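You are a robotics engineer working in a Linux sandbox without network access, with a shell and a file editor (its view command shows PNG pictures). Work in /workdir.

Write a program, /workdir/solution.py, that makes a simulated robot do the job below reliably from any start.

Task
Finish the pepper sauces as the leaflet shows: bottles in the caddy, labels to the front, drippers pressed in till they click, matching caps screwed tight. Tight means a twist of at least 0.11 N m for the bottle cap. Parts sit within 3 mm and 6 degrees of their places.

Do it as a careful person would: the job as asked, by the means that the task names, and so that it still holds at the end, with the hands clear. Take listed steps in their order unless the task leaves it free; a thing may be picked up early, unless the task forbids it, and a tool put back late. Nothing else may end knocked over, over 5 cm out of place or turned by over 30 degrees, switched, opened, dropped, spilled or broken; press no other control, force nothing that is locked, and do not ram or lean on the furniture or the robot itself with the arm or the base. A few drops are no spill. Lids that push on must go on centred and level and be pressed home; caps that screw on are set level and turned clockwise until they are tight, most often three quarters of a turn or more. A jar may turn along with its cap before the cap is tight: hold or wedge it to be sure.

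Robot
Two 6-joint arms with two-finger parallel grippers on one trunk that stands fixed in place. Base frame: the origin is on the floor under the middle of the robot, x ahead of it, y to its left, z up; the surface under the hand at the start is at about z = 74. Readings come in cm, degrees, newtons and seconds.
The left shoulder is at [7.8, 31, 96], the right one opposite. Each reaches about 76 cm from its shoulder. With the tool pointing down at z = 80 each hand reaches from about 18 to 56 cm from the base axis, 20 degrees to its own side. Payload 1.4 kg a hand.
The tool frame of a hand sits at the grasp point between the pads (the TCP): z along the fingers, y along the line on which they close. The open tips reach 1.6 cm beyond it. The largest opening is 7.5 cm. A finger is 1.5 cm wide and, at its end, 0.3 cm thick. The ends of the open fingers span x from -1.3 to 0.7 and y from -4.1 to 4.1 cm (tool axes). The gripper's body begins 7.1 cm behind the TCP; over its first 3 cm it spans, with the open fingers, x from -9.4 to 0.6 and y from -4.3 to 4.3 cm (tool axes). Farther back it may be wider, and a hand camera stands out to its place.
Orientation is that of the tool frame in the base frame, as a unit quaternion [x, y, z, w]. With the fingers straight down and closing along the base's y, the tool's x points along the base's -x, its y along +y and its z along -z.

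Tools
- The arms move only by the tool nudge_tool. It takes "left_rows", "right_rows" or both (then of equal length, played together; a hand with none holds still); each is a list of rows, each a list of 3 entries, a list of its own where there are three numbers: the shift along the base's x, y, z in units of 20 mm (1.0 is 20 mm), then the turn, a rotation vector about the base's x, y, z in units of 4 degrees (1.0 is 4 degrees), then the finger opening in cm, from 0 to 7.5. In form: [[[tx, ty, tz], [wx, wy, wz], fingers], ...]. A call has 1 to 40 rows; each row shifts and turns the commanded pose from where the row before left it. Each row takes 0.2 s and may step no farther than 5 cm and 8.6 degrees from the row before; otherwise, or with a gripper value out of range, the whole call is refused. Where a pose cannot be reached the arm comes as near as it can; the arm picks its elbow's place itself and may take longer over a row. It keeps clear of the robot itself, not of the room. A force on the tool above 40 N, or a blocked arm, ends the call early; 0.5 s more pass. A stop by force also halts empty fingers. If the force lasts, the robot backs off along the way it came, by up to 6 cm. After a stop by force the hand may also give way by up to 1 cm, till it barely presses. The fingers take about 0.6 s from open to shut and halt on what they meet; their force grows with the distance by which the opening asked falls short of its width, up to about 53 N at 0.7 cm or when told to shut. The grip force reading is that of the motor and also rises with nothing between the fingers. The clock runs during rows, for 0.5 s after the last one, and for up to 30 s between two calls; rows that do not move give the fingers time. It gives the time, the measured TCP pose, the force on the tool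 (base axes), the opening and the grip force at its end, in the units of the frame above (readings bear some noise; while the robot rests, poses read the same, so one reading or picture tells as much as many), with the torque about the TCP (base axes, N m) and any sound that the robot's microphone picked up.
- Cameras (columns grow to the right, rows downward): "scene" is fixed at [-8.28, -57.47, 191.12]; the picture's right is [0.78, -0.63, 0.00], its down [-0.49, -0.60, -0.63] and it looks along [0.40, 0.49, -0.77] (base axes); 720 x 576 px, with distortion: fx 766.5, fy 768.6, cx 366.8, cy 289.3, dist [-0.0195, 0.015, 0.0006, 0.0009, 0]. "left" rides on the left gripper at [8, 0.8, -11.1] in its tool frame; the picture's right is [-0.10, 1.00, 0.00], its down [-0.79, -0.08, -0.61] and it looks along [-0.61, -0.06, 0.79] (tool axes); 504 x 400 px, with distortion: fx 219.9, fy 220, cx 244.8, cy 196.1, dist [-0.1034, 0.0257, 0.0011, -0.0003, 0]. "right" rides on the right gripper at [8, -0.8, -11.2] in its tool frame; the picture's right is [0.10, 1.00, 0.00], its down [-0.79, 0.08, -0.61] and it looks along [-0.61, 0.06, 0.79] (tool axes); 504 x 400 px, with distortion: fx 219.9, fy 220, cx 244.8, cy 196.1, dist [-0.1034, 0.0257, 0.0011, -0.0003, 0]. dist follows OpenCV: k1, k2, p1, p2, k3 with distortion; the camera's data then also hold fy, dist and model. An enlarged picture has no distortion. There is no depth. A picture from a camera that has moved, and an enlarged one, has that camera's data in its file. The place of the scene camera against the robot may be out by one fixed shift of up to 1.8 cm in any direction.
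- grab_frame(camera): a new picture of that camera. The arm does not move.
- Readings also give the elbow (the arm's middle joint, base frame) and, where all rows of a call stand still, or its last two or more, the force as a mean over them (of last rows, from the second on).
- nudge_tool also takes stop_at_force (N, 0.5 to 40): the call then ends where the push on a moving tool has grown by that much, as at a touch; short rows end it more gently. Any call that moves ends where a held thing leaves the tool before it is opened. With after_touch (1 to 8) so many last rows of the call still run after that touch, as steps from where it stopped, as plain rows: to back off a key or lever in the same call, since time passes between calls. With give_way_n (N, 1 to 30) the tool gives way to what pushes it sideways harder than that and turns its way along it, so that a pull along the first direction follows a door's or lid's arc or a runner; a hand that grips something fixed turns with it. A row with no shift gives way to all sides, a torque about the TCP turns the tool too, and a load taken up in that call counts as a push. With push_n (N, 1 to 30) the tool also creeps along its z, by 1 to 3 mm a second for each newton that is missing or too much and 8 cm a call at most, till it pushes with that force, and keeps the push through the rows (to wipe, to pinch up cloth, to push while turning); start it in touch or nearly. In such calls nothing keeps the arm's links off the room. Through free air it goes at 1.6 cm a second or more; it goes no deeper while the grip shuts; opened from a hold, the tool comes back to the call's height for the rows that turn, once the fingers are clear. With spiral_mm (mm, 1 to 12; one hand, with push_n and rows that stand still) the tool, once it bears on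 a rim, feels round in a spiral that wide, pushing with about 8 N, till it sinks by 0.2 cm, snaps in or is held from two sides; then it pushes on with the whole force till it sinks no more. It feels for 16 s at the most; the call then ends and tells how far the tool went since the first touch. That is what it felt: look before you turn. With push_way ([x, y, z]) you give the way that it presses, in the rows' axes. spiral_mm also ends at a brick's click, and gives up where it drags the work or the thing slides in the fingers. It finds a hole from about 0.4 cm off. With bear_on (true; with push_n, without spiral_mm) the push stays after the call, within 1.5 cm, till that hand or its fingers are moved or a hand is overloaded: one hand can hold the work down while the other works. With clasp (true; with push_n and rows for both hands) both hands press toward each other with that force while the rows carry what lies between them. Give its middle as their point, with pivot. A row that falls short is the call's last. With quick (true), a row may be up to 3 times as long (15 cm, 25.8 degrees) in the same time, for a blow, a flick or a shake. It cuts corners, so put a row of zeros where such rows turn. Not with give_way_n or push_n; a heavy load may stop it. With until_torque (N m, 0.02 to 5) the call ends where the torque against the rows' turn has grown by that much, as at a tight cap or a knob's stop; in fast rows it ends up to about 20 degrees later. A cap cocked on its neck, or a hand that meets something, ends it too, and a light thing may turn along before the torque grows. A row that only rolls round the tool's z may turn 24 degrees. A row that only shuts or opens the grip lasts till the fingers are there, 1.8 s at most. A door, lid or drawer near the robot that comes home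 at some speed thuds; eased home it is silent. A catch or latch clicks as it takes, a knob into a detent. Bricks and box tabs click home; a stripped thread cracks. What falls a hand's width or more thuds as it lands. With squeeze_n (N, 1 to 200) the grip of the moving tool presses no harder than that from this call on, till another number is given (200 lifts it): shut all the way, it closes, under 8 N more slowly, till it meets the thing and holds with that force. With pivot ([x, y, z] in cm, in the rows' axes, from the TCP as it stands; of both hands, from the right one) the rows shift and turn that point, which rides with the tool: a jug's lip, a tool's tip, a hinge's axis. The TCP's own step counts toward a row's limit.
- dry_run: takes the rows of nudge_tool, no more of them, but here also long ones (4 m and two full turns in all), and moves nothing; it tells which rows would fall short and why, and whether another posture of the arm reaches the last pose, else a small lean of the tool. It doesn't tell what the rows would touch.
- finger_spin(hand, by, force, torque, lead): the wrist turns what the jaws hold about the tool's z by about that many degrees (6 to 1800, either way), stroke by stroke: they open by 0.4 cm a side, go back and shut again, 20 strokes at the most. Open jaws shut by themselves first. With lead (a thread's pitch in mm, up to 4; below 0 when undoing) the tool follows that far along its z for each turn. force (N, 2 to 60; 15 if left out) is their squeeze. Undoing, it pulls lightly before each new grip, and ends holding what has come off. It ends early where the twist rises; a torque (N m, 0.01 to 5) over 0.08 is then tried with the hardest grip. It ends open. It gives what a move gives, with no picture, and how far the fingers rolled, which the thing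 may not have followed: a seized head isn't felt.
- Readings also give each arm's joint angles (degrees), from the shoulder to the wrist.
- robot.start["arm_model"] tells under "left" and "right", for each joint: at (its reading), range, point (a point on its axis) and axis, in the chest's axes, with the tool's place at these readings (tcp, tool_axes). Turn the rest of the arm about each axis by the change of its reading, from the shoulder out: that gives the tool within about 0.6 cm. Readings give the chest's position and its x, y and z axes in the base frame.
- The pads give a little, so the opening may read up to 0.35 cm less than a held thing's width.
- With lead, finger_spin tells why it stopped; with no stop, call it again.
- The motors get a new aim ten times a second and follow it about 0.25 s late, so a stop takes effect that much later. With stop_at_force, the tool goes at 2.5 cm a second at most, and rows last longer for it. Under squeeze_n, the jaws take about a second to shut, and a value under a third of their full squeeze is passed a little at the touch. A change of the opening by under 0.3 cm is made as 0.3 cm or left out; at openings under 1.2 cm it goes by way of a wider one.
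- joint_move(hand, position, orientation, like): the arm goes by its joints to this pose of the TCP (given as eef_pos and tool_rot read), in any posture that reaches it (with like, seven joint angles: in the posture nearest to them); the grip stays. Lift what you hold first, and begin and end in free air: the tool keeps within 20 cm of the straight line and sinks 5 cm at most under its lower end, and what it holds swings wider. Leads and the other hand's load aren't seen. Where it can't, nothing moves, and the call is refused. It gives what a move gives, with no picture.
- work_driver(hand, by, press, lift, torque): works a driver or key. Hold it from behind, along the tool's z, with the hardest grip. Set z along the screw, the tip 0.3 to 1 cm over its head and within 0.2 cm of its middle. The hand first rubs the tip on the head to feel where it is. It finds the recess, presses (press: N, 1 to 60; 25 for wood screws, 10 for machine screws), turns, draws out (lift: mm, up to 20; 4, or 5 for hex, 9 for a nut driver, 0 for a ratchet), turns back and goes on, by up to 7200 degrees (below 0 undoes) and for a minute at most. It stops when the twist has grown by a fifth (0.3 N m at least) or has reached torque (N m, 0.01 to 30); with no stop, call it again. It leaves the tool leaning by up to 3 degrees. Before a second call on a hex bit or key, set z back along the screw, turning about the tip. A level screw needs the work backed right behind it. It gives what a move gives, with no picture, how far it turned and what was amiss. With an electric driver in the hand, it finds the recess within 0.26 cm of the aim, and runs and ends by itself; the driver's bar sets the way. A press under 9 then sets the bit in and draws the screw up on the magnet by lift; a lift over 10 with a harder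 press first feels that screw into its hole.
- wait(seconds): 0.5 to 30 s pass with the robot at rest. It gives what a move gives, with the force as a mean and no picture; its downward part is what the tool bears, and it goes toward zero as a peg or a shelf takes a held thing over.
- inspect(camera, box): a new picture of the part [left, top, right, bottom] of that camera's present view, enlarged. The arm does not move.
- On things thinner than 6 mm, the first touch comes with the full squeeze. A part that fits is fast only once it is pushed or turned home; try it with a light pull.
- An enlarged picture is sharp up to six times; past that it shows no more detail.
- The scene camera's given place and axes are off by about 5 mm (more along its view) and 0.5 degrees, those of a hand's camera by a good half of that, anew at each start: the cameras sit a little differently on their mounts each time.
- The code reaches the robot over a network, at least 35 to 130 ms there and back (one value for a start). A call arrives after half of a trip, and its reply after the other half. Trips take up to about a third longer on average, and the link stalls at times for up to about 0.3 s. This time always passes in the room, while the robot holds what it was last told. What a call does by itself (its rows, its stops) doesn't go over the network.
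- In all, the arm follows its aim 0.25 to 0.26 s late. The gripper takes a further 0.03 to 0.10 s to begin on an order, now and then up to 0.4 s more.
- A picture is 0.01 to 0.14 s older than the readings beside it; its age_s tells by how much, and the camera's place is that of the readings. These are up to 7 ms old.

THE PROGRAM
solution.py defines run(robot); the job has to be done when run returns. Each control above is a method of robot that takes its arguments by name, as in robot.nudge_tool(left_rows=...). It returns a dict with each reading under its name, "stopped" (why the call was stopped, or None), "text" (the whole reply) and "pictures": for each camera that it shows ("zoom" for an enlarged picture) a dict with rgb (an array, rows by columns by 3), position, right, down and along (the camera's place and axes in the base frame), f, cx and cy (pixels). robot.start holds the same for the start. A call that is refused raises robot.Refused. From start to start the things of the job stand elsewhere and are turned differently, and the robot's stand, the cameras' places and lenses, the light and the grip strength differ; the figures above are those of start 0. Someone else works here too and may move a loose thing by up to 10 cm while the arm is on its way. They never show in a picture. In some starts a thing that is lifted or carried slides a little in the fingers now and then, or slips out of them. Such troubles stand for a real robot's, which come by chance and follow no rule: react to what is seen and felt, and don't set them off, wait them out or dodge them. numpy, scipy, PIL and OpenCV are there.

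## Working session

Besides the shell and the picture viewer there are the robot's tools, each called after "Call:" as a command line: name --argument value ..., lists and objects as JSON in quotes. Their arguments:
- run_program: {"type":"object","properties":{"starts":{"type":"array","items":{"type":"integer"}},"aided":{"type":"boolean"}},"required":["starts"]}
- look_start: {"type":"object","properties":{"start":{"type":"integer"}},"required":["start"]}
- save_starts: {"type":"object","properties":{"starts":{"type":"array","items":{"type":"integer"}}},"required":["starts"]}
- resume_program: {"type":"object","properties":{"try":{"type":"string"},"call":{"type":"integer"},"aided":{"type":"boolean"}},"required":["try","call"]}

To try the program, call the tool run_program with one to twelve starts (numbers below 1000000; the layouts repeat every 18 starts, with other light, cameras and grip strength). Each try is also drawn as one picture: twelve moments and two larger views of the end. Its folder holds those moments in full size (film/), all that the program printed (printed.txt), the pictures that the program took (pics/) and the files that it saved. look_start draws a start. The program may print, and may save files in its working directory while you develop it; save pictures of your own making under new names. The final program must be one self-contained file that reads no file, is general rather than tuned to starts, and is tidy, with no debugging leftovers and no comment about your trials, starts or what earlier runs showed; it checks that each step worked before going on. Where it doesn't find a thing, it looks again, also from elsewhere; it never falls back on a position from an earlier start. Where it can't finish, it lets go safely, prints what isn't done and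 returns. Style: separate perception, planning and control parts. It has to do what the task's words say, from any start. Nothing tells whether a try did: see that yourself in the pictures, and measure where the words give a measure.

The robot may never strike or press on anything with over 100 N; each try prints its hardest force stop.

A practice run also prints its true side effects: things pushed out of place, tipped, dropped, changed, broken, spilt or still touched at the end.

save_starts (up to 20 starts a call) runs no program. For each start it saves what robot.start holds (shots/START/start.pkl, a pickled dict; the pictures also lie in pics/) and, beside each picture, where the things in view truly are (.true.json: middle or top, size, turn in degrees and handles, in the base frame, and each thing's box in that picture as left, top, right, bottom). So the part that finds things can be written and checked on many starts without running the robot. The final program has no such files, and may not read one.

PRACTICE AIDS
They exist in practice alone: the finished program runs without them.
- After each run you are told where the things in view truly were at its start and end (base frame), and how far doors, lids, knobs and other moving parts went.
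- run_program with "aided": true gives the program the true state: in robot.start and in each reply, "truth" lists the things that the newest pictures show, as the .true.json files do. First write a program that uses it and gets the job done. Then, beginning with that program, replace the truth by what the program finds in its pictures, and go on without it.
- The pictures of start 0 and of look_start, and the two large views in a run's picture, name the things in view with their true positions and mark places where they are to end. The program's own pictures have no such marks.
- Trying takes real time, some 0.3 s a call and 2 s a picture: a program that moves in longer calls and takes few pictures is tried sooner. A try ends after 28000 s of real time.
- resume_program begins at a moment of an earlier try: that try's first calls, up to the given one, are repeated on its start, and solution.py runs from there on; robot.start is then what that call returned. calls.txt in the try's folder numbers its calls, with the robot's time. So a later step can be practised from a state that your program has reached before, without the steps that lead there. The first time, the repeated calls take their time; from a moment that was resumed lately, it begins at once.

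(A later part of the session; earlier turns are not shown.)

```bash
cd /workdir/dev; wc -l src/*.py; cat src/a_geometry.py
```

```text
   280 src/a_geometry.py
   309 src/b_perception.py
   162 src/b_scene.py
   174 src/c_planning.py
   212 src/c_tasks.py
   280 src/d_control.py
   165 src/e_looking.py
   367 src/f_job.py
  1949 total
"""Finish the pepper sauce set: bottles into the caddy, drippers pressed in, caps screwed tight.

Lengths are in cm and angles in degrees. A pose is a 4 x 4 matrix in the base frame.
The file has five parts: geometry, perception, planning, control and the job itself.
"""
import contextlib
import functools
import itertools

import cv2
import numpy as np
from numpy.linalg import inv, norm
from scipy.ndimage import gaussian_filter1d
from scipy.spatial.transform import Rotation

# ======================================================================================
# Geometry: poses and the shapes of the parts and of the hand
# ======================================================================================

TABLE = 74.0
UP = np.array([0.0, 0.0, 1.0])
COLOURS = ("green", "yellow", "red")    # left to right, as on the leaflet and the caddy's strip
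POCKET_PITCH, POCKET_FLOOR, CADDY_TOP = 7.5, 1.0, 4.0
BOTTLE_TOP, CAP_TOP, REST_TOP, REST_PITCH = 11.8, 3.5, 1.6, 5.0
CAP_LOOSE, CAP_TIGHT = BOTTLE_TOP - 0.65, BOTTLE_TOP - 1.25     # where a cap's rim stands on its bottle
PLUG, FLANGE, SPOUT = 0.8, 0.92, 1.71   # a dripper's frame lies on the underside of its flange
FINGERTIP, OPEN = 1.6, 7.5


def turn(vector):
    """The rotation matrix of a rotation vector. Like the helpers below, it also takes stacks."""
    vector = np.array(vector, float)
    return Rotation.from_rotvec(vector.reshape(-1, 3), degrees=True).as_matrix().reshape(*vector.shape, 3)


def turn_of(frame):
    matrix = frame[..., :3, :3]
    return Rotation.from_matrix(matrix.reshape(-1, 3, 3)).as_rotvec(degrees=True).reshape(matrix.shape[:-1])


def about_z(angle):
    return turn(np.multiply.outer(angle, UP))


def spun(angle):
    return pose(rotation=about_z(angle))


def pose(position=(0, 0, 0), rotation=np.eye(3)):
    result = np.zeros((*np.broadcast_shapes(np.shape(position)[:-1], rotation.shape[:-2]), 4, 4))
    result[..., :3, :3], result[..., :3, 3], result[..., 3, 3] = rotation, position, 1
    return result


def place_of(frame):
    return frame[..., :3, 3]


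def upright(place, yaw=0.0, z=TABLE):
    return pose(np.asarray(place, float)[..., :2] @ np.eye(2, 3) + z * UP, about_z(yaw))


def apply(frame, points):
    offset = place_of(frame) if np.ndim(points) == 1 or frame.ndim == 2 else place_of(frame)[..., None, :]
    return np.asarray(points, float) @ frame[..., :3, :3].swapaxes(-1, -2) + offset


def shifted(frame, shift):
    return pose(shift) @ frame


def wrap(angle, period=360.0):
    return (angle + period / 2) % period - period / 2


def bearing(vector):
    return np.degrees(np.arctan2(vector[..., 1], vector[..., 0]))


def yaw_of(frame):
    return bearing(frame[..., :3, 0])


def tilt_of(frame):
    """How far a frame's z leans from the vertical, whether it points up or down."""
    return np.degrees(np.arccos(np.minimum(np.abs(frame[..., 2, 2]), 1)))


def levelled(frame, point):
    """The upright pose with the same turn about z that leaves one point of the frame where it is."""
    return pose(apply(frame, point), about_z(yaw_of(frame))) @ pose(-np.asarray(point, float))


def apart(a, b):
    return norm(a[..., :2, 3] - b[..., :2, 3], axis=-1)


def misfit(a, b):
    """How far two upright poses are apart, or turned against each other, as a share of what counts as out of place."""
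    return np.maximum(apart(a, b) / 5, np.abs(wrap(yaw_of(a) - yaw_of(b))) / 30)


def glide(start, end, shares):
    """Poses at some shares of the way from one upright pose to another."""
    shares = np.asarray(shares, float)
    return shifted(start @ spun(shares * wrap(yaw_of(end) - yaw_of(start))), np.multiply.outer(shares, place_of(end - start)))


def grid(*axes):
    return np.stack(np.meshgrid(*axes, indexing="ij"), -1).reshape(-1, len(axes)).astype(float)


def hand_pose(position, heading, tilt=0.0):
    """The fingers point down, then swing forward by `tilt`; the camera trails the heading."""
    return pose(position, about_z(heading) @ turn(np.multiply.outer(tilt, [0, -1, 0])) @ np.diag([-1.0, 1.0, -1.0]))


def heading_of(hand):
    return bearing(hand[..., :3, 1]) - 90.0


class Loft:
    """A solid through level sections, each a rounded rectangle.

    A section is (z, half length, half width, corner radius, mark[, x, y]). Its mark tells how its
    rim shows in a picture: 1 as a crease, 0 only in silhouette, -1 not dependably.
    """

    def __init__(self, sections, at=(0, 0), hole=False, glass=False):
        table = np.array([(*row, 0, 0)[:7] for row in sections], float)
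        table[:, 5:] += at
        self.table, self.hole, self.glass, self.sharp = table, hole, glass, table[:, 3].max() == 0
        count = 1 if self.sharp else 9
        angles = np.concatenate([np.linspace(0, np.pi / 2, count) + k * np.pi / 2 for k in range(4)])
        signs = np.repeat([[1, 1], [-1, 1], [-1, -1], [1, -1]], count, 0)
        outward = np.c_[np.cos(angles), np.sin(angles)]
        self.rings = np.array([np.c_[signs * [a - r + 1e-4, b - r + 1e-4] + r * outward + [x, y],
                                     np.full(len(angles), z)] for z, a, b, r, _, x, y in table])
        self.next = np.roll(self.rings, -1, 1)
        self.normals = np.cross(self.next[1:] - self.rings[:-1], self.rings[1:] - self.next[:-1])

    def depth(self, points):
        """How far points lie inside the solid; negative outside."""
        z, table = points[..., 2], self.table
        a, b, r, x, y = (np.interp(z, table[:, 0], table[:, k]) for k in (1, 2, 3, 5, 6))
        dx, dy = np.abs(points[..., 0] - x) - a + r, np.abs(points[..., 1] - y) - b + r
        side = r - np.hypot(np.maximum(dx, 0), np.maximum(dy, 0)) - np.minimum(np.maximum(dx, dy), 0)
        return np.minimum(side, np.minimum(z - table[0, 0], table[-1, 0] - z + self.hole))

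    def cloud(self, spacing=1.5):
        """Points that fill a sharp loft, or lie round the rims of a round one."""
        if not self.sharp:
            return self.rings[:, ::4].reshape(-1, 3)
        table, points = self.table, []
        for z in np.linspace(table[0, 0], table[-1, 0], int(np.ptp(table[:, 0]) / spacing) + 2):
            a, b, x, y = (np.interp(z, table[:, 0], table[:, k]) for k in (1, 2, 5, 6))
            points.append(grid(*(np.linspace(m - h, m + h, int(2 * h / spacing) + 2) for m, h in ((x, a), (y, b))), [z]))
        return np.vstack(points)

    def edges(self, eye):
        """Starts and ends of the silhouette and crease segments, seen from `eye`."""
        facing = np.einsum("ijk,ijk->ij", self.normals, eye - self.rings[:-1]) > 0
        row = np.ones((1, facing.shape[1]), bool)
        faces = np.vstack([row & (eye[2] < self.table[0, 0]), facing, row & (eye[2] > self.table[-1, 0])])
        mark = self.table[:, 4:5]
        rim = ((faces[:-1] != faces[1:]) & (mark >= 0)) | ((faces[:-1] | faces[1:]) & (mark > 0))
        before = np.roll(facing, 1, 1)
        side = (facing | before) if self.sharp else (facing != before)
        if self.hole:
            rim, side = row & (mark > 0), side & False
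        return (np.vstack([self.rings[rim], self.rings[:-1][side]]),
                np.vstack([self.next[rim], self.rings[1:][side]]))


class Shape:
    """A union of lofts, less the lofts that are holes."""

    def __init__(self, *lofts):
        self.lofts = lofts
        self.solids = [loft for loft in lofts if not loft.hole]
        self.corners = np.vstack([loft.rings.reshape(-1, 3) for loft in self.solids])
        self.middle = (self.corners.min(0) + self.corners.max(0)) / 2
        self.radius = norm(self.corners - self.middle, axis=1).max()
        self.cloud = np.vstack([loft.cloud() for loft in self.solids])
        rim = lofts[0].rings[0][::1 if lofts[0].sharp else 4]
        self.foot = np.linspace(rim, np.roll(rim, 1, 0), 12 if lofts[0].sharp else 2, endpoint=False).reshape(-1, 3)

    def depth(self, points):
        depth = np.max([loft.depth(points) for loft in self.solids], 0)
        for loft in self.lofts:
            if loft.hole:
                depth = np.minimum(depth, -loft.depth(points))
        return depth

    def edges(self, eye):
        starts, ends = zip(*(loft.edges(eye) for loft in self.lofts))
        return np.vstack(starts), np.vstack(ends)


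def circle(z, radius, mark=0):
    return z, radius, radius, radius, mark


def dripper_head(at=(0, 0), z=0.0):
    return (Loft([circle(z, 1.0), circle(z + FLANGE, 1.0, 1)], at),
            Loft([circle(z + FLANGE, 0.47, -1), circle(z + SPOUT, 0.31, 1)], at),
            Loft([circle(z + SPOUT - 0.2, 0.11), circle(z + SPOUT, 0.11, 1)], at, hole=True))


@functools.lru_cache(64)
def hand_shape(opening):
    """The two fingers and the gripper's body, in the tool frame."""
    profile = ((-7.5, -9.4, 2.2), (-5.2, -6.0, 2.2), (-3.0, -3.5, 1.3), (-1.3, -2.2, 0.6), (1.6, -0.35, 0.25))
    fingers = [Loft([(z, (0.58 - back) / 2, thick / 2, 0, 0, (0.58 + back) / 2, sign * (opening + thick) / 2)
                     for z, back, thick in profile]) for sign in (-1, 1)]
    return Shape(*fingers, Loft([(-11.0, 5.0, 5.6, 0, 0, -4.4, 0), (-6.0, 4.1, 5.6, 0, 0, -3.5, 0)]))


CADDY = Shape(Loft([(0, 11.8, 4.0, 0, -1), (CADDY_TOP, 11.8, 4.0, 0, 1)]),
              *(Loft([(POCKET_FLOOR, 2.07, 2.07, 0, 0), (3.77, 2.07, 2.07, 0, 1), (CADDY_TOP, 2.25, 2.25, 0, 1)],
                     (k * POCKET_PITCH, 0), hole=True) for k in (-1, 0, 1)))
NECK = Shape(Loft([circle(9.0, 1.113, -1), circle(10.44, 1.113, -1)]),
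             Loft([circle(10.44, 1.113, 1), circle(BOTTLE_TOP, 1.113, 1)], glass=True),
             Loft([circle(11.0, 0.635), circle(BOTTLE_TOP, 0.635, 1)], hole=True))
BOTTLE = Shape(Loft([(0, 1.97, 1.97, 0.5, 0), (7.8, 1.97, 1.97, 0.5, 0), (9.48, 0.79, 0.79, 0.17, -1)]), *NECK.lofts)
CAP = Shape(Loft([circle(0, 1.495), circle(3.33, 1.495, 1), circle(CAP_TOP, 1.35, 1)]))
DRIPPER = Shape(*dripper_head())
PLUGGED = Shape(*BOTTLE.solids, *dripper_head(z=BOTTLE_TOP))
REST = Shape(Loft([(0, 7.5, 2.0, 0, -1), (REST_TOP, 7.5, 2.0, 0, 1)]))


class Thing:
    """A part of the job. It rides on its carrier, which is another part or an arm, or lies loose."""

    def __init__(self, name, shape, colour, period=0):
        self.name, self.shape, self.colour = name, shape, colour
        self.period = period        # the turn after which its shape looks the same; 0 if it is round
        self.faces = np.zeros(360 // (period or 360))   # evidence for each side being the front
        self.carrier = self.local = self.seat = None
        self.turned = 0.0           # how far a cap has been screwed on
        self.doubt = 0.0            # how far off its place may be

    @property
    def known(self):
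        return self.local is not None and (not self.seated or self.carrier.known)

    @property
    def seated(self):
        return isinstance(self.carrier, Thing)

    @property
    def base(self):
        """The thing at the bottom of its stack."""
        return self.carrier.base if self.seated else self

    @property
    def pose(self):
        return self.local if self.carrier is None else self.carrier.pose @ self.local

    def put(self, frame, carrier=None):
        self.carrier, self.local = carrier, frame if carrier is None else inv(carrier.pose) @ frame

    def sit(self, carrier, seat):
        self.carrier, self.local, self.seat = carrier, seat, seat

    def forget(self):
        self.carrier = self.local = None
        self.faces[:] = 0

    def rides_on(self, other):
        return self.carrier is other or (self.seated and self.carrier.rides_on(other))

    @property
    def front(self):
        """The turn from its pose to the one that has its label or strip toward -y, or None while in doubt."""
        order = np.argsort(self.faces)
        best, second = self.faces[order[-1]], self.faces[order[-2]]
        if best - second > 0.5 and (best > 0.5 or second < -0.5):
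            return spun(order[-1] * self.period)
        return None
```

```bash
cd /workdir/dev; cat src/d_control.py
```

```text
# ======================================================================================
# Control: moving the soft arms, and their cameras
# ======================================================================================

FRICTION = np.array([0.4, 1.0, 0.85, 0.62, 0.5, 0.52])  # degrees that an aim leads before a joint follows
SLIP = np.array([0.15, 0.25, 0.3, 0.2, 0.18, 0.2])      # how unevenly it follows then
SHOULDER = 1


class Trouble(Exception):
    """A step did not come off."""


class Moved(Trouble):
    """A thing is not where it was."""

    def __init__(self, thing):
        super().__init__(f"the {thing.name} is not where it was")
        self.thing = thing


class Arm:
    """One arm. Its readings are off by a lean and a shift that it learns from what its camera sees."""

    def __init__(self, robot, side):
        start = robot.start
        self.robot, self.side = robot, side
        chest = pose(start["chest position"], np.array(start["chest axes"]).T)
        self.kinematics = Kinematics(start["arm_model"][side], chest)
        self.joints, self.lead = self.kinematics.rest, np.zeros(6)
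        self.error, self.doubt = np.zeros(6), np.diag([2.5, 2.5, 3.0, 1.0, 1.0, 0.8]) ** 2
        self.opening, self.load, self.snapped = OPEN, None, False
        self.outward = 1 if side == "left" else -1
        self.parking = hand_pose([27, 30 * self.outward, 102], 0, 6)
        self.take(start)
        picture = start["pictures"][side]
        self.given_mount = self.mount = inv(self.kinematics.tool) @ camera_pose(picture)
        self.lens = picture["f"], np.array([picture["cx"], picture["cy"]]), np.array(picture["rgb"].shape[1::-1])
        self.wood = wood_colour(View(picture, camera_pose(picture)))
        self.calibrated = False

    # ---- readings ----

    def take(self, reply):
        side = self.side
        self.width, self.stopped = reply[side + "_grip_width"], reply["stopped"]
        heard = [line for line in reply["text"].splitlines() if "heard" in line]
        self.snapped |= any("snap" in line or "click" in line for line in heard)
        self.note_pose(pose(reply[side + "_eef_pos"], Rotation.from_quat(reply[side + "_tool_rot"]).as_matrix()),
                       np.array(reply[side + "_joint angles"])[JOINTS])
        self.twist = reply[side + "_torque"][2]     # N m against a turn that is clockwise from above

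    def note_pose(self, read, seed):
        joints = self.kinematics.inverse(read, seed)
        joints = seed if np.isnan(joints).any() else joints
        self.lead = self.lead - (joints - self.joints)
        self.read, self.joints = read, joints

    def lean_terms(self, tool):
        """The tool's turn for each of the errors: about the arm's radius, across it, and in roll."""
        radial = about_z(self.kinematics.radial(apply(tool, [-4.5, 0, -16])))
        return np.concatenate([radial[..., :2], tool[..., :3, 2:3]], -1)

    def corrected(self, tool, sign=1):
        lean = turn(sign * self.lean_terms(tool) @ self.error[:3])
        return pose(place_of(tool) + sign * self.error[3:], lean @ tool[..., :3, :3])

    @property
    def pose(self):
        return self.corrected(self.read)

    @property
    def lean_doubt(self):
        return np.sqrt(np.diag(self.doubt)[:2].max())

    @property
    def holding(self):
        return self.load is not None and self.width > GRIPS[self.load.shape].width - 0.7

    def solve(self, target):
        return self.kinematics.inverse(self.corrected(target, -1))

    def balls(self, joints):
        """The tool's pose, and balls (x, y, z, radius) that cover the camera, the wrist and the forearm."""
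        tool, _, points = self.kinematics.forward(joints)
        tool = self.corrected(tool)
        forearm = np.moveaxis(np.linspace(points[..., 2, :], points[..., 3, :], 5), 0, -2)
        middles = np.concatenate([apply(tool, [[8.7, 0, -12], [3, 0, -12], [-4.4, 0, -12]]), points[..., 4:5, :], forearm], -2)
        radii = np.broadcast_to([3.2, 2, 5, 5.3, 5, 5, 5, 5, 5], middles.shape[:-1])
        return tool, np.concatenate([middles, radii[..., None]], -1)

    def learn(self, fit, place, doubt):
        """Refine the errors from a thing that truly stands upright at `place`, give or take `doubt` sideways.
        Gives its pose anew."""
        in_hand = inv(self.pose) @ fit.frame
        terms, lever = self.lean_terms(self.read), place_of(fit.frame - self.pose)
        rows = np.block([[terms[:2], np.zeros((2, 3))], [np.radians(np.cross(terms.T, lever)).T, np.eye(3)]])
        seen = np.r_[np.degrees(np.cross(fit.frame[:3, 2], UP))[:2], place - place_of(fit.frame)]
        noise = np.diag((np.r_[0.4, 0.4, doubt, doubt, 0.15] + 2 * fit.spread[[3, 4, 0, 1, 2]]) ** 2)
        self.doubt = self.doubt + np.diag([0.3, 0.3, 0.05, 0.15, 0.15, 0.12]) ** 2
        gain = self.doubt @ rows.T @ inv(rows @ self.doubt @ rows.T + noise)
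        self.error, self.doubt = self.error + gain @ seen, self.doubt - gain @ rows @ self.doubt
        return self.pose @ in_hand

    # ---- pictures ----

    def view(self, points=None, border=1.0):
        """A picture enlarged round the points, with the hand's own parts marked as blind."""
        f, centre, size = self.lens
        low, high = np.zeros(2), size * [1.0, 0.8]
        if points is not None:
            local = apply(inv(self.pose @ self.mount), points)
            depth = np.maximum(local[:, 2:], 3.0)
            pixels, pad = f * local[:, :2] / depth + centre, f * border / depth
            half = np.maximum(((pixels + pad).max(0) - (pixels - pad).min(0)) / 2, 30)
            middle = ((pixels + pad).max(0) + (pixels - pad).min(0)) / 2
            half = np.minimum(half, size / 2)
            middle = np.clip(middle, half, size - half)
            low, high = middle - half, middle + half
        picture = self.robot.inspect(camera=self.side, box=np.r_[low, high].tolist())["pictures"]["zoom"]
        self.note_pose(camera_pose(picture) @ inv(self.given_mount), self.joints)
        view = View(picture, self.pose @ self.mount, self.wood)
        grow = 2 * int(view.f * (0.004 if self.calibrated else 0.025) + 2) + 1
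        view.blind = cv2.dilate(view.silhouette(hand_shape(round(self.width, 1)), self.pose), np.ones((grow, grow), np.uint8))
        return view

    def calibrate(self):
        """Find where the camera truly sits on the hand, from the tips of the open fingers."""
        in_hand = [[0.52, sign * (self.width / 2 + 0.13), FINGERTIP] for sign in (-1, 1)]
        view = self.view(apply(self.pose, in_hand), 1.5)
        tips = apply(self.pose, in_hand)
        rays = fingertip_rays(view, tips)
        if rays is not None:
            across = [np.eye(3) - np.outer(ray, ray) / (ray @ ray) for ray in rays]
            eye = np.linalg.solve(sum(across), sum(a @ tip for a, tip in zip(across, tips)))
            miss = norm(across[0] @ (eye - tips[0]))
            place = apply(inv(self.pose), eye)
            if miss < 0.08 and norm(place - self.given_mount[:3, 3]) < 1.2:
                self.mount, self.calibrated = pose(place, self.mount[:3, :3]), True
        return self.calibrated

    # ---- moves ----

    def send(self, aims, sense=None, still=3, **options):
        """Lead the joints through the aims, one row each. `sense` tells which way the joints then
        run through free air: what they lag beyond their friction is sag, and is made up for from then on."""
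        start = self.joints
        poses = self.kinematics.forward(np.array([start + self.lead, *aims]))[0]
        rows = []
        for a, b in zip(poses, poses[1:]):
            shift, spin = b[:3, 3] - a[:3, 3], turn_of(b @ inv(a))
            parts = int(max(norm(shift) / 4.9, norm(spin) / 8.5)) + 1
            rows += [[(shift / parts / 2).tolist(), (spin / parts / 4).tolist(), self.opening]] * parts
        rows += [[[0, 0, 0], [0, 0, 0], self.opening]] * still
        if aims:
            self.lead = aims[-1] - start
        for first in range(0, len(rows), 40):
            self.take(self.robot.nudge_tool(**{self.side + "_rows": rows[first:first + 40]}, **options))
            if self.stopped:
                self.lead = np.zeros(6)
                if "stop_at_force" not in options or "left the tool" in self.stopped:
                    raise Trouble(f"the {self.side} arm was stopped: {self.stopped}")
                return False
        if sense is not None:
            moved = (sense != 0) & (np.abs(self.joints - start) > 0.3)
            self.lead = np.clip(self.lead + 0.6 * moved * (sense * FRICTION - self.lead), -1.7 * FRICTION, 1.7 * FRICTION)
        return True

    def follow(self, path, free=True, **options):
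        """Go through joint positions, each aim leading by the friction that its joint has to overcome."""
        aims, last, sense, run = [], self.joints, np.clip(self.lead / FRICTION, -0.6, 0.6), np.zeros(6)
        for joints in path:
            step = np.where(np.abs(joints - last) > SLIP, joints - last, 0)
            run = np.where(step * run < 0, step, run + step)
            sense, last = np.where(step != 0, np.sign(step), sense), last + step
            aims.append(last + sense * FRICTION)
        aims[-1] = aims[-1] + (path[-1] - last) * (run != 0)
        return self.send(aims, np.sign(run) * (np.abs(run) > 0.8) if free else None, **options)

    def run(self, tools, **options):
        path = self.solve(tools)
        if np.isnan(path).any():
            raise Trouble(f"a pose is out of the {self.side} arm's reach")
        return self.follow(path, **options)

    def line(self, target, step=2.5, **options):
        """Go straight to a pose, with gentle ends."""
        return self.run(self.kinematics.straight(self.pose, target, step), **options)

    def miss(self, target, point):
        """How far a point riding on the tool, and the tool's turn, are from their target."""
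        return apply(target, point) - apply(self.pose, point), turn_of(target @ inv(self.pose))

    def jacobian(self, point):
        jacobian = self.kinematics.forward(self.joints)[1]
        jacobian[:3] += np.radians(np.cross(jacobian[3:].T, self.pose[:3, :3] @ point)).T
        return jacobian

    def jog(self, step, free=True, **options):
        """Move some joints a little; the others are eased, so that no jolt shakes them loose."""
        sense = np.sign(step)
        urge = np.maximum(FRICTION + np.abs(step), np.minimum(self.lead * sense, 1.7 * FRICTION) + np.maximum(np.abs(step), 0.2))
        aim = self.joints + np.where(step == 0, np.clip(self.lead, -0.3 * FRICTION, 0.3 * FRICTION), sense * urge)
        start = self.joints + self.lead
        count = int(np.abs(step).max() / 0.6) + 1
        first = aim - step * (1 - 1 / count)
        aims = [first + (aim - first) * k / max(count - 1, 1) for k in range(count)]
        return self.send(aims, sense if free else None, **options)

    def trim(self, target, point=(0, 0, 0), height=0.25, free=True):
        """One fine step, by as few joints as will do, for each of them sticks and slips.
        `height` is how much an error in height counts beside one across."""
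        weights = np.array([1, 1, height, 0.045, 0.045, 0.045])
        jacobian, wanted = self.jacobian(point) * weights[:, None], np.concatenate(self.miss(target, point)) * weights
        choices = []
        for used in itertools.product((False, True), repeat=6):
            step, used = np.zeros(6), np.array(used)
            step[used] = np.linalg.lstsq(jacobian[:, used], wanted, rcond=None)[0]
            if used.any():
                choices.append((norm(jacobian @ step - wanted) ** 2 + norm(jacobian * SLIP * used) ** 2, step))
        return self.jog(min(choices, key=lambda choice: choice[0])[1], free)

    def settle(self, target, point=(0, 0, 0), across=0.08, height=0.25, tries=8, free=True):
        """Trim till the readings put the point within `across` sideways and `height` up or down."""
        for left in range(tries, -1, -1):
            shift, spin = self.miss(target, point)
            if norm(shift[:2]) < across and abs(shift[2]) < height and norm(spin) < 2.0:
                return True
            if left == 0 or norm(shift) > 3 or norm(spin) > 12:
                break
            self.trim(target, point, across / height, free)
        return False

    def reach(self, target, point=(0, 0, 0), **tolerances):
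        """Go straight to a pose that is near, and settle there."""
        shift, spin = self.miss(target, point)
        if norm(shift) > 0.6 or norm(spin) > 4:
            self.line(target, 1.0 if norm(shift) < 5 else 2.5)
        return self.settle(target, point, **tolerances)

    def arc(self, point):
        """Where a point riding on the tool goes for each cm that the shoulder alone lowers it."""
        way = self.jacobian(point)[:3, SHOULDER]
        return way / -way[2]

    def lower(self, depth, point=(0, 0, 0), **options):
        """Lower by the shoulder alone: with the other joints at rest, the path is a sure one."""
        step = np.zeros(6)
        step[SHOULDER] = -depth / self.jacobian(point)[2, SHOULDER]
        return self.jog(step, **options)

    def sink(self, depth, point):
        """Lower gently, till that depth is made good or something holds the tool up."""
        goal, stalls = self.pose[2, 3] - depth, 0
        while self.pose[2, 3] > goal + 0.1 and stalls < 2:
            before = self.pose[2, 3]
            self.lower(min(0.7, before - goal + 0.2), point, free=False)
            stalls += before - self.pose[2, 3] < 0.15

    def sweep(self, tools, idle=None, limit=np.inf):
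        """Turn the hand through poses a few at a time, and one by one while it meets resistance, till the twist is
        `limit` beyond the idle readings. Gives the poses at which it halted, and the twists there."""
        steps, twists = [0], [0.0]
        while steps[-1] < len(tools) - 1 and twists[-1] < limit:
            step = min(steps[-1] + (1 if twists[-1] > limit / 3 else 3), len(tools) - 1)
            self.run(tools[steps[-1] + 1:step + 1], free=False)
            steps.append(step)
            twists.append(self.twist - (0 if idle is None else idle[step]))
        return steps[1:], twists[1:]

    def relax(self):
        """Take the aim back to where the arm is, so that it does not lunge when the fingers let go."""
        self.send([self.joints])

    def grip(self, opening, squeeze=None):
        self.opening = float(opening)
        self.send([], still=4, **({} if squeeze is None else {"squeeze_n": squeeze}))
        return self.width
```

```bash
cd /workdir/dev; cat src/f_job.py
```

```text
# ======================================================================================
# The job: handling the parts, step by step
# ======================================================================================

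TIGHT = 0.2         # N m beyond what the arm's own friction reads: nearly twice what the task asks for


class Job(Crew):

    def __init__(self, robot):
        super().__init__(robot)
        self.refused = robot.Refused
        self.home = self.bench = None       # where the caddy stood at first, and where it is worked on

    # ---- taking and leaving ----

    def approach(self, arm, thing, grip, grasp):
        """Bring the open fingers round a thing, looking on the way, and shut them."""
        arm.opening = grip.opening
        self.planner.failed.append(thing.pose @ grasp)
        self.move(arm, thing.pose @ grasp @ pose([0, 0, -grip.stops[0]]))
        self.look(arm, thing.base, 3)
        if np.isinf(self.planner.approach_cost(arm, thing, grip, thing.pose @ grasp)):
            raise Trouble(f"the {thing.name} stands elsewhere than planned for")
        for back in grip.stops[1:]:
            arm.reach(thing.pose @ grasp @ pose([0, 0, -back]), across=0.12, height=0.2 if back < 1 else 0.4, free=back > 0)
            if thing.period or back > 2:
                self.look(arm, thing.base)
            if not thing.period and back < 3 and not self.close_up(arm, thing):
                raise Moved(thing.base)
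        arm.reach(thing.pose @ grasp, across=0.12, height=0.18, tries=4, free=thing.shape is not DRIPPER)
        if thing.shape is BOTTLE and thing.front is None:
            raise Trouble(f"the {thing.name} has been turned")
        if abs(arm.grip(0, grip.squeeze) - grip.width) > 0.4:
            raise Trouble(f"the fingers missed the {thing.name}")
        self.planner.failed.pop()

    def pick(self, arm, thing, grasp):
        self.approach(arm, thing, GRIPS[thing.shape], grasp)
        thing.put(thing.pose, arm)
        arm.load = thing
        self.close_up(arm, thing)
        arm.line(shifted(arm.pose, 2 * UP), 0.5)
        self.feel_load(arm)

    def feel_load(self, arm, view=None):
        """Make sure that the load is still held, and see how it lies in the hand."""
        if not arm.holding:
            raise Trouble(f"the {arm.load.name} slipped out")
        if not self.close_up(arm, arm.load, view):
            raise Trouble(f"the {arm.load.name} has shifted in the hand")

    def let_go(self, arm, opening, back):
        arm.relax()
        arm.grip(opening)
        arm.load = None
        self.withdraw(arm, back)

    def withdraw(self, arm, back):
        """Draw back along the fingers, swinging them forward if the arm cannot rise so far."""
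        for swing in (0, 8, 16, 24):
            target = arm.pose @ pose(rotation=turn([0, -swing, 0])) @ pose([0, 0, -back])
            if arm.kinematics.margin(arm.solve(target)) > 0:
                return arm.line(target, 1.5)

    def put_down(self, arm, frame):
        thing = arm.load
        if frame is None:
            raise Trouble(f"no room to set the {thing.name} down")
        self.move(arm, shifted(frame, 2.5 * UP) @ inv(thing.local))
        self.feel_load(arm)
        arm.reach(shifted(frame, UP) @ inv(thing.local), across=0.3)
        arm.line(shifted(frame, -0.8 * UP) @ inv(thing.local), 0.3, free=False, stop_at_force=10)
        arm.relax()
        thing.put(levelled(thing.pose, thing.shape.middle))
        self.let_go(arm, GRIPS[thing.shape].opening, GRIPS[thing.shape].stops[0])

    def empty_hands(self, keep=None):
        for arm in self.arms:
            if arm.load not in (None, keep):
                self.put_down(arm, self.planner.stopover(arm))

    def fetch(self, thing, holder, seat):
        """Get a thing into a hand that can set it in its seat, which is a function of the labels read.
        Gives the arm and the seat, turned to suit it."""
        self.empty_hands(keep=thing)
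        self.bring_caddy_near()
        for _ in range(4):
            if thing.carrier not in self.arms:
                if thing.period:
                    self.read_front(thing)
                choice = self.planner.grasp(thing, holder, seat())
                if choice is None:
                    raise Trouble(f"the {thing.name} cannot be grasped")
                self.pick(choice[1], thing, choice[2])
            arm = thing.carrier
            chosen = self.planner.seating(arm, holder, seat())
            if chosen is not None:
                return arm, chosen
            if thing.shape is DRIPPER:
                break
            self.put_down(arm, self.planner.stopover(arm, holder, seat()))
        raise Trouble(f"the {thing.name} cannot be brought to its place")

    # ---- the caddy ----

    def slide(self, target):
        """Slide the empty caddy over the table to a pose; tells whether there is a grip for that."""
        caddy, choice = self.scene.caddy, self.planner.slide_grip(target)
        if choice is None:
            return False
        arm, grip, grasp = choice
        self.approach(arm, caddy, grip, grasp)
        self.home = caddy.pose if self.home is None else self.home
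        held = inv(arm.pose) @ caddy.pose
        target = shifted(target, (caddy.pose - target)[2, 3] * UP)
        length = 6 * misfit(target, caddy.pose)
        self.escort(arm, held, glide(caddy.pose, target, np.arange(0.7, length + 1, 0.7) / length))
        self.let_go(arm, grip.opening, grip.stops[0])
        self.look(arm, caddy, 3)
        return True

    def escort(self, arm, held, frames):
        """Take the caddy, which lies at `held` from the hand, through poses as far as the arm reaches."""
        path = arm.solve(frames @ inv(held))
        try:
            arm.follow([arm.joints, *path[~np.isnan(path.cumsum(0)[:, 0])]], free=False)
        finally:
            self.scene.caddy.put(levelled(arm.pose @ held, CADDY.middle))

    def bring_caddy_near(self):
        caddy = self.scene.caddy
        if not self.scene.riders(caddy) and (self.bench is None or misfit(self.bench, caddy.pose) > 0.6):
            self.empty_hands()
            for spot in itertools.islice(self.planner.caddy_spots(), 40):
                if misfit(spot, caddy.pose) < 0.2 or self.slide(spot):
                    break
            self.bench = caddy.pose

    def put_caddy_back(self):
        caddy = self.scene.caddy
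        for _ in range(5):
            left, cargo = misfit(self.home, caddy.pose), [thing for thing in self.scene.things if thing.base is caddy]
            choice = self.planner.shove(caddy.pose, self.home, left - 0.2, cargo) if left > 0.75 else None
            if choice is None:
                break
            arm, arm.opening, tool, motion = choice
            self.move(arm, caddy.pose @ tool @ STANDOFF)
            self.look(arm, caddy, 3)
            arm.reach(caddy.pose @ inv(motion[1]) @ tool, across=0.4, height=0.3)
            self.escort(arm, inv(tool), caddy.pose @ np.r_[motion, motion[-1:] @ motion[1]])
            arm.line(arm.pose @ STANDOFF, 1.5)
            self.look(arm, caddy, 3)
        if misfit(self.home, caddy.pose) > 0.9:
            raise Trouble("the caddy is not back in its place")

    # ---- the three steps of the leaflet ----

    def set_bottle(self, colour):
        scene, caddy, bottle = self.scene, self.scene.caddy, self.scene.bottles[colour]
        if bottle.carrier is not caddy:
            arm, seat = self.fetch(bottle, caddy, lambda: scene.pocket(colour))
            rim = CADDY_TOP - POCKET_FLOOR

            def above(height):
                return shifted(caddy.pose @ seat, height * UP) @ inv(bottle.local)

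            self.move(arm, above(rim + 2))
            self.look(arm, caddy, 3)
            for height in (rim + 1.5, rim + 0.7):
                self.feel_load(arm)
                arm.reach(above(height), place_of(bottle.local))
                self.look(arm, caddy)
            self.feel_load(arm)
            arm.reach(above(rim + 0.7), place_of(bottle.local))
            arm.line(above(-1.2), 0.4, free=False, stop_at_force=10)
            self.feel_load(arm)
            if (bottle.pose - caddy.pose @ seat)[2, 3] > 0.7:
                raise Trouble(f"the {bottle.name} did not go into its pocket")
            bottle.sit(caddy, seat)
            self.let_go(arm, 5.4, 8)
            self.look(arm, caddy)
            if not self.close_up(arm, bottle) or norm(place_of(bottle.local - seat)) > 0.9:
                print("CHECK FAILED", bottle.name, place_of(bottle.local - seat))

    def align(self, arm, bottle, seat, tip, heights):
        """Bring a held thing down over a bottle's neck, so that the shoulder alone will lower it home, and do that.
        At `tip` above its seat it enters the bottle; the heights count from there. Gives how high it comes to rest."""
        thing = arm.load

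        def hover(height, across):
            point = apply(thing.local, [0, 0, thing.shape.corners[:, 2].min()])
            target = shifted(bottle.pose @ seat, tip * UP) @ inv(thing.local)
            arm.reach(shifted(target, -arm.arc(point) * height), point, across=across, height=0.3, tries=10)

        self.move(arm, shifted(bottle.pose @ seat, (tip + heights[0] + 0.7) * UP) @ inv(thing.local))
        self.look(arm, self.scene.caddy, 3)
        for height, across in zip(heights, (0.25, 0.12, 0.07)):
            hover(height, across)
            self.see_neck(arm, bottle)
        hover(heights[-1], 0.07)
        arm.sink((thing.pose - bottle.pose @ seat)[2, 3], place_of(thing.local))
        return self.see_neck(arm, bottle)[2] - seat[2, 3]

    def see_neck(self, arm, bottle):
        """Measure a neck and the thing held over it in one picture; gives the thing's place on the bottle."""
        thing = arm.load
        view = arm.view(np.vstack([apply(bottle.pose, NECK.corners), apply(thing.pose, thing.shape.corners)]), 0.5)
        self.feel_load(arm, view)
        if not self.close_up(arm, bottle, view):
            raise Moved(self.scene.caddy)
        return place_of(inv(bottle.pose) @ thing.pose)

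    def set_dripper(self, colour):
        scene, bottle = self.scene, self.scene.bottles[colour]
        seat = pose([0, 0, BOTTLE_TOP])
        begun = [thing for thing in scene.drippers if thing.carrier in (bottle, *self.arms)]
        dripper = begun[0] if begun else min(scene.riders(scene.rest), key=lambda thing: (self.planner.grasp(thing, bottle, seat) or [np.inf])[0])
        if dripper.carrier is not bottle:
            arm, seat = self.fetch(dripper, bottle, lambda: seat)
            if self.align(arm, bottle, seat, PLUG, (1.8, 0.9, 0.45)) > 0.6:
                raise Trouble("the dripper did not find the neck")
            arm.snapped = False
            for force in (14, 20, 27, 34):
                arm.line(shifted(arm.pose, -(2 + force / 5) * UP), 0.4, free=False, stop_at_force=force)
                if arm.snapped:
                    break
            else:
                raise Trouble("the dripper did not click")
            dripper.sit(bottle, seat)
            self.let_go(arm, 3.6, 4)
            self.check_seated(arm, dripper)

    def check_seated(self, arm, thing):
        view = arm.view(np.vstack([apply(thing.carrier.pose, NECK.corners), apply(thing.pose, thing.shape.corners)]), 1.5)
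        if not (self.close_up(arm, thing.carrier, view) and self.close_up(arm, thing, view)) or (thing.local - thing.seat)[2, 3] > 0.35:
            print("CHECK FAILED", thing.name, place_of(thing.local - thing.seat))

    def set_cap(self, colour):
        bottle, cap = self.scene.bottles[colour], self.scene.caps[colour]
        if cap.carrier is not bottle:
            arm, seat = self.fetch(cap, bottle, lambda: pose([0, 0, CAP_LOOSE]))
            if self.align(arm, bottle, seat, 1.0, (2.4, 1.7, 1.0)) > 0.5:
                raise Trouble(f"the {cap.name} did not go over the neck")
            cap.sit(bottle, seat)
            self.let_go(arm, GRIPS[CAP].opening, 4)
        self.tighten(cap)

    def tighten(self, cap):
        """Turn a cap clockwise, stroke by stroke, till it resists."""
        choice, grip = self.planner.stroke(cap), GRIPS[CAP]
        if choice is None:
            raise Trouble(f"the {cap.name} is out of reach for turning")
        arm, tilt, headings = choice
        first, middle, last = headings[[0, len(headings) // 2, -1]]

        def at(heading, swing=0, back=0):
            return hand_pose(apply(cap.pose, grip.point), heading, tilt + swing) @ pose([0, 0, -back])

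        def centre(*where):
            arm.reach(at(*where), across=0.15)
            if not self.close_up(arm, cap):
                raise Moved(self.scene.caddy)
            return apply(cap.pose, grip.point)

        arm.opening = grip.opening
        self.move(arm, at(middle, 15, 6))
        self.look(arm, self.scene.caddy, 3)
        centre(middle, 15, 3.5)
        centre(middle)
        centre(first)
        idle = np.interp(np.arange(len(headings)), *arm.sweep(at(headings)))
        drift = centre(last)
        for stroke in range(1300 // int(first - last)):
            point = centre(first)
            drift = drift - point if stroke == 0 else drift
            arm.reach(at(first), across=0.1)
            if abs(arm.grip(0, grip.squeeze) - grip.width) > 0.4:
                raise Trouble(f"the fingers missed the {cap.name}")
            steps, twists = arm.sweep(shifted(at(headings), np.linspace(-0.7 * UP, drift - 0.7 * UP, len(headings))), idle, TIGHT)
            cap.turned += first - headings[steps[-1]]
            arm.relax()
            arm.grip(grip.opening)
            if twists[-1] >= TIGHT:
                break
        else:
            raise Trouble(f"the {cap.name} does not get tight")
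        arm.line(at(middle))
        cap.sit(cap.carrier, pose([0, 0, CAP_TIGHT]))
        self.withdraw(arm, 4)
        self.check_seated(arm, cap)

    # ---- seeing it through ----

    def back_off(self, arm):
        """Get a hand, with what it still holds, clear of the things round it."""
        arm.relax()
        if arm.load is not None and not arm.holding:
            arm.load.forget()
            arm.load = None
        if arm.load is None and arm.opening == 0:
            arm.grip(min(max(arm.width + 1.6, 4), OPEN))
        for _ in range(3):
            if self.space.clearance(arm, arm.joints[None], arm.width, arm.load)[0] > 1.2 and arm.pose[2, 3] > TABLE + 5:
                break
            if arm.load is None:
                self.withdraw(arm, 3.5)
            else:
                arm.line(shifted(arm.pose, 2.5 * UP), 1.0)

    def recover(self, trouble):
        """Get the hands clear after a step that failed, and forget where a thing was that has got away."""
        for arm in self.arms:
            self.back_off(arm)
        if isinstance(trouble, Moved):
            self.find_again(trouble.thing)

    def attempt(self, *steps):
        """Do some steps, and start them over if one fails. Tells whether they are done."""
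        for _ in range(6):
            try:
                for step in steps:
                    step()
                return True
            except (Trouble, self.refused) as trouble:
                print("Starting over:", trouble)
                with contextlib.suppress(Trouble, self.refused):
                    self.recover(trouble)
        return False

    def finish(self):
        self.empty_hands()
        for arm in self.arms:
            self.park(arm)

    def assemble(self):
        """Go through the leaflet's steps, each for all three sauces. Gives what is not done."""
        stages = {"set the {} bottle in the caddy": self.set_bottle, "press a dripper into the {} bottle": self.set_dripper,
                  "screw the {} cap tight": self.set_cap}
        undone = [text.format(colour) for text in stages for colour in COLOURS]
        if self.attempt(self.survey):
            for text, step in stages.items():
                parts = self.scene.caps if step == self.set_cap else self.scene.bottles
                colours = sorted(COLOURS, key=lambda colour: self.planner.remoteness(parts[colour]) if parts[colour].known else 0)
                for colour in colours * 2:
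                    if text.format(colour) in undone and self.attempt(self.search, functools.partial(step, colour)):
                        undone.remove(text.format(colour))
                if any(text.format(colour) in undone for colour in COLOURS):
                    break
        return undone

    def do(self):
        """Gives the steps that are not done."""
        undone = self.assemble()
        self.attempt(self.empty_hands)
        if self.home is not None and not self.attempt(self.search, self.put_caddy_back):
            undone.append("put the caddy back")
        if not self.attempt(self.finish):
            undone.append("take the hands clear")
        return undone


def run(robot):
    undone = Job(robot).do()
    print("Not done: " + "; ".join(undone) if undone else "The pepper sauces are finished.")
```

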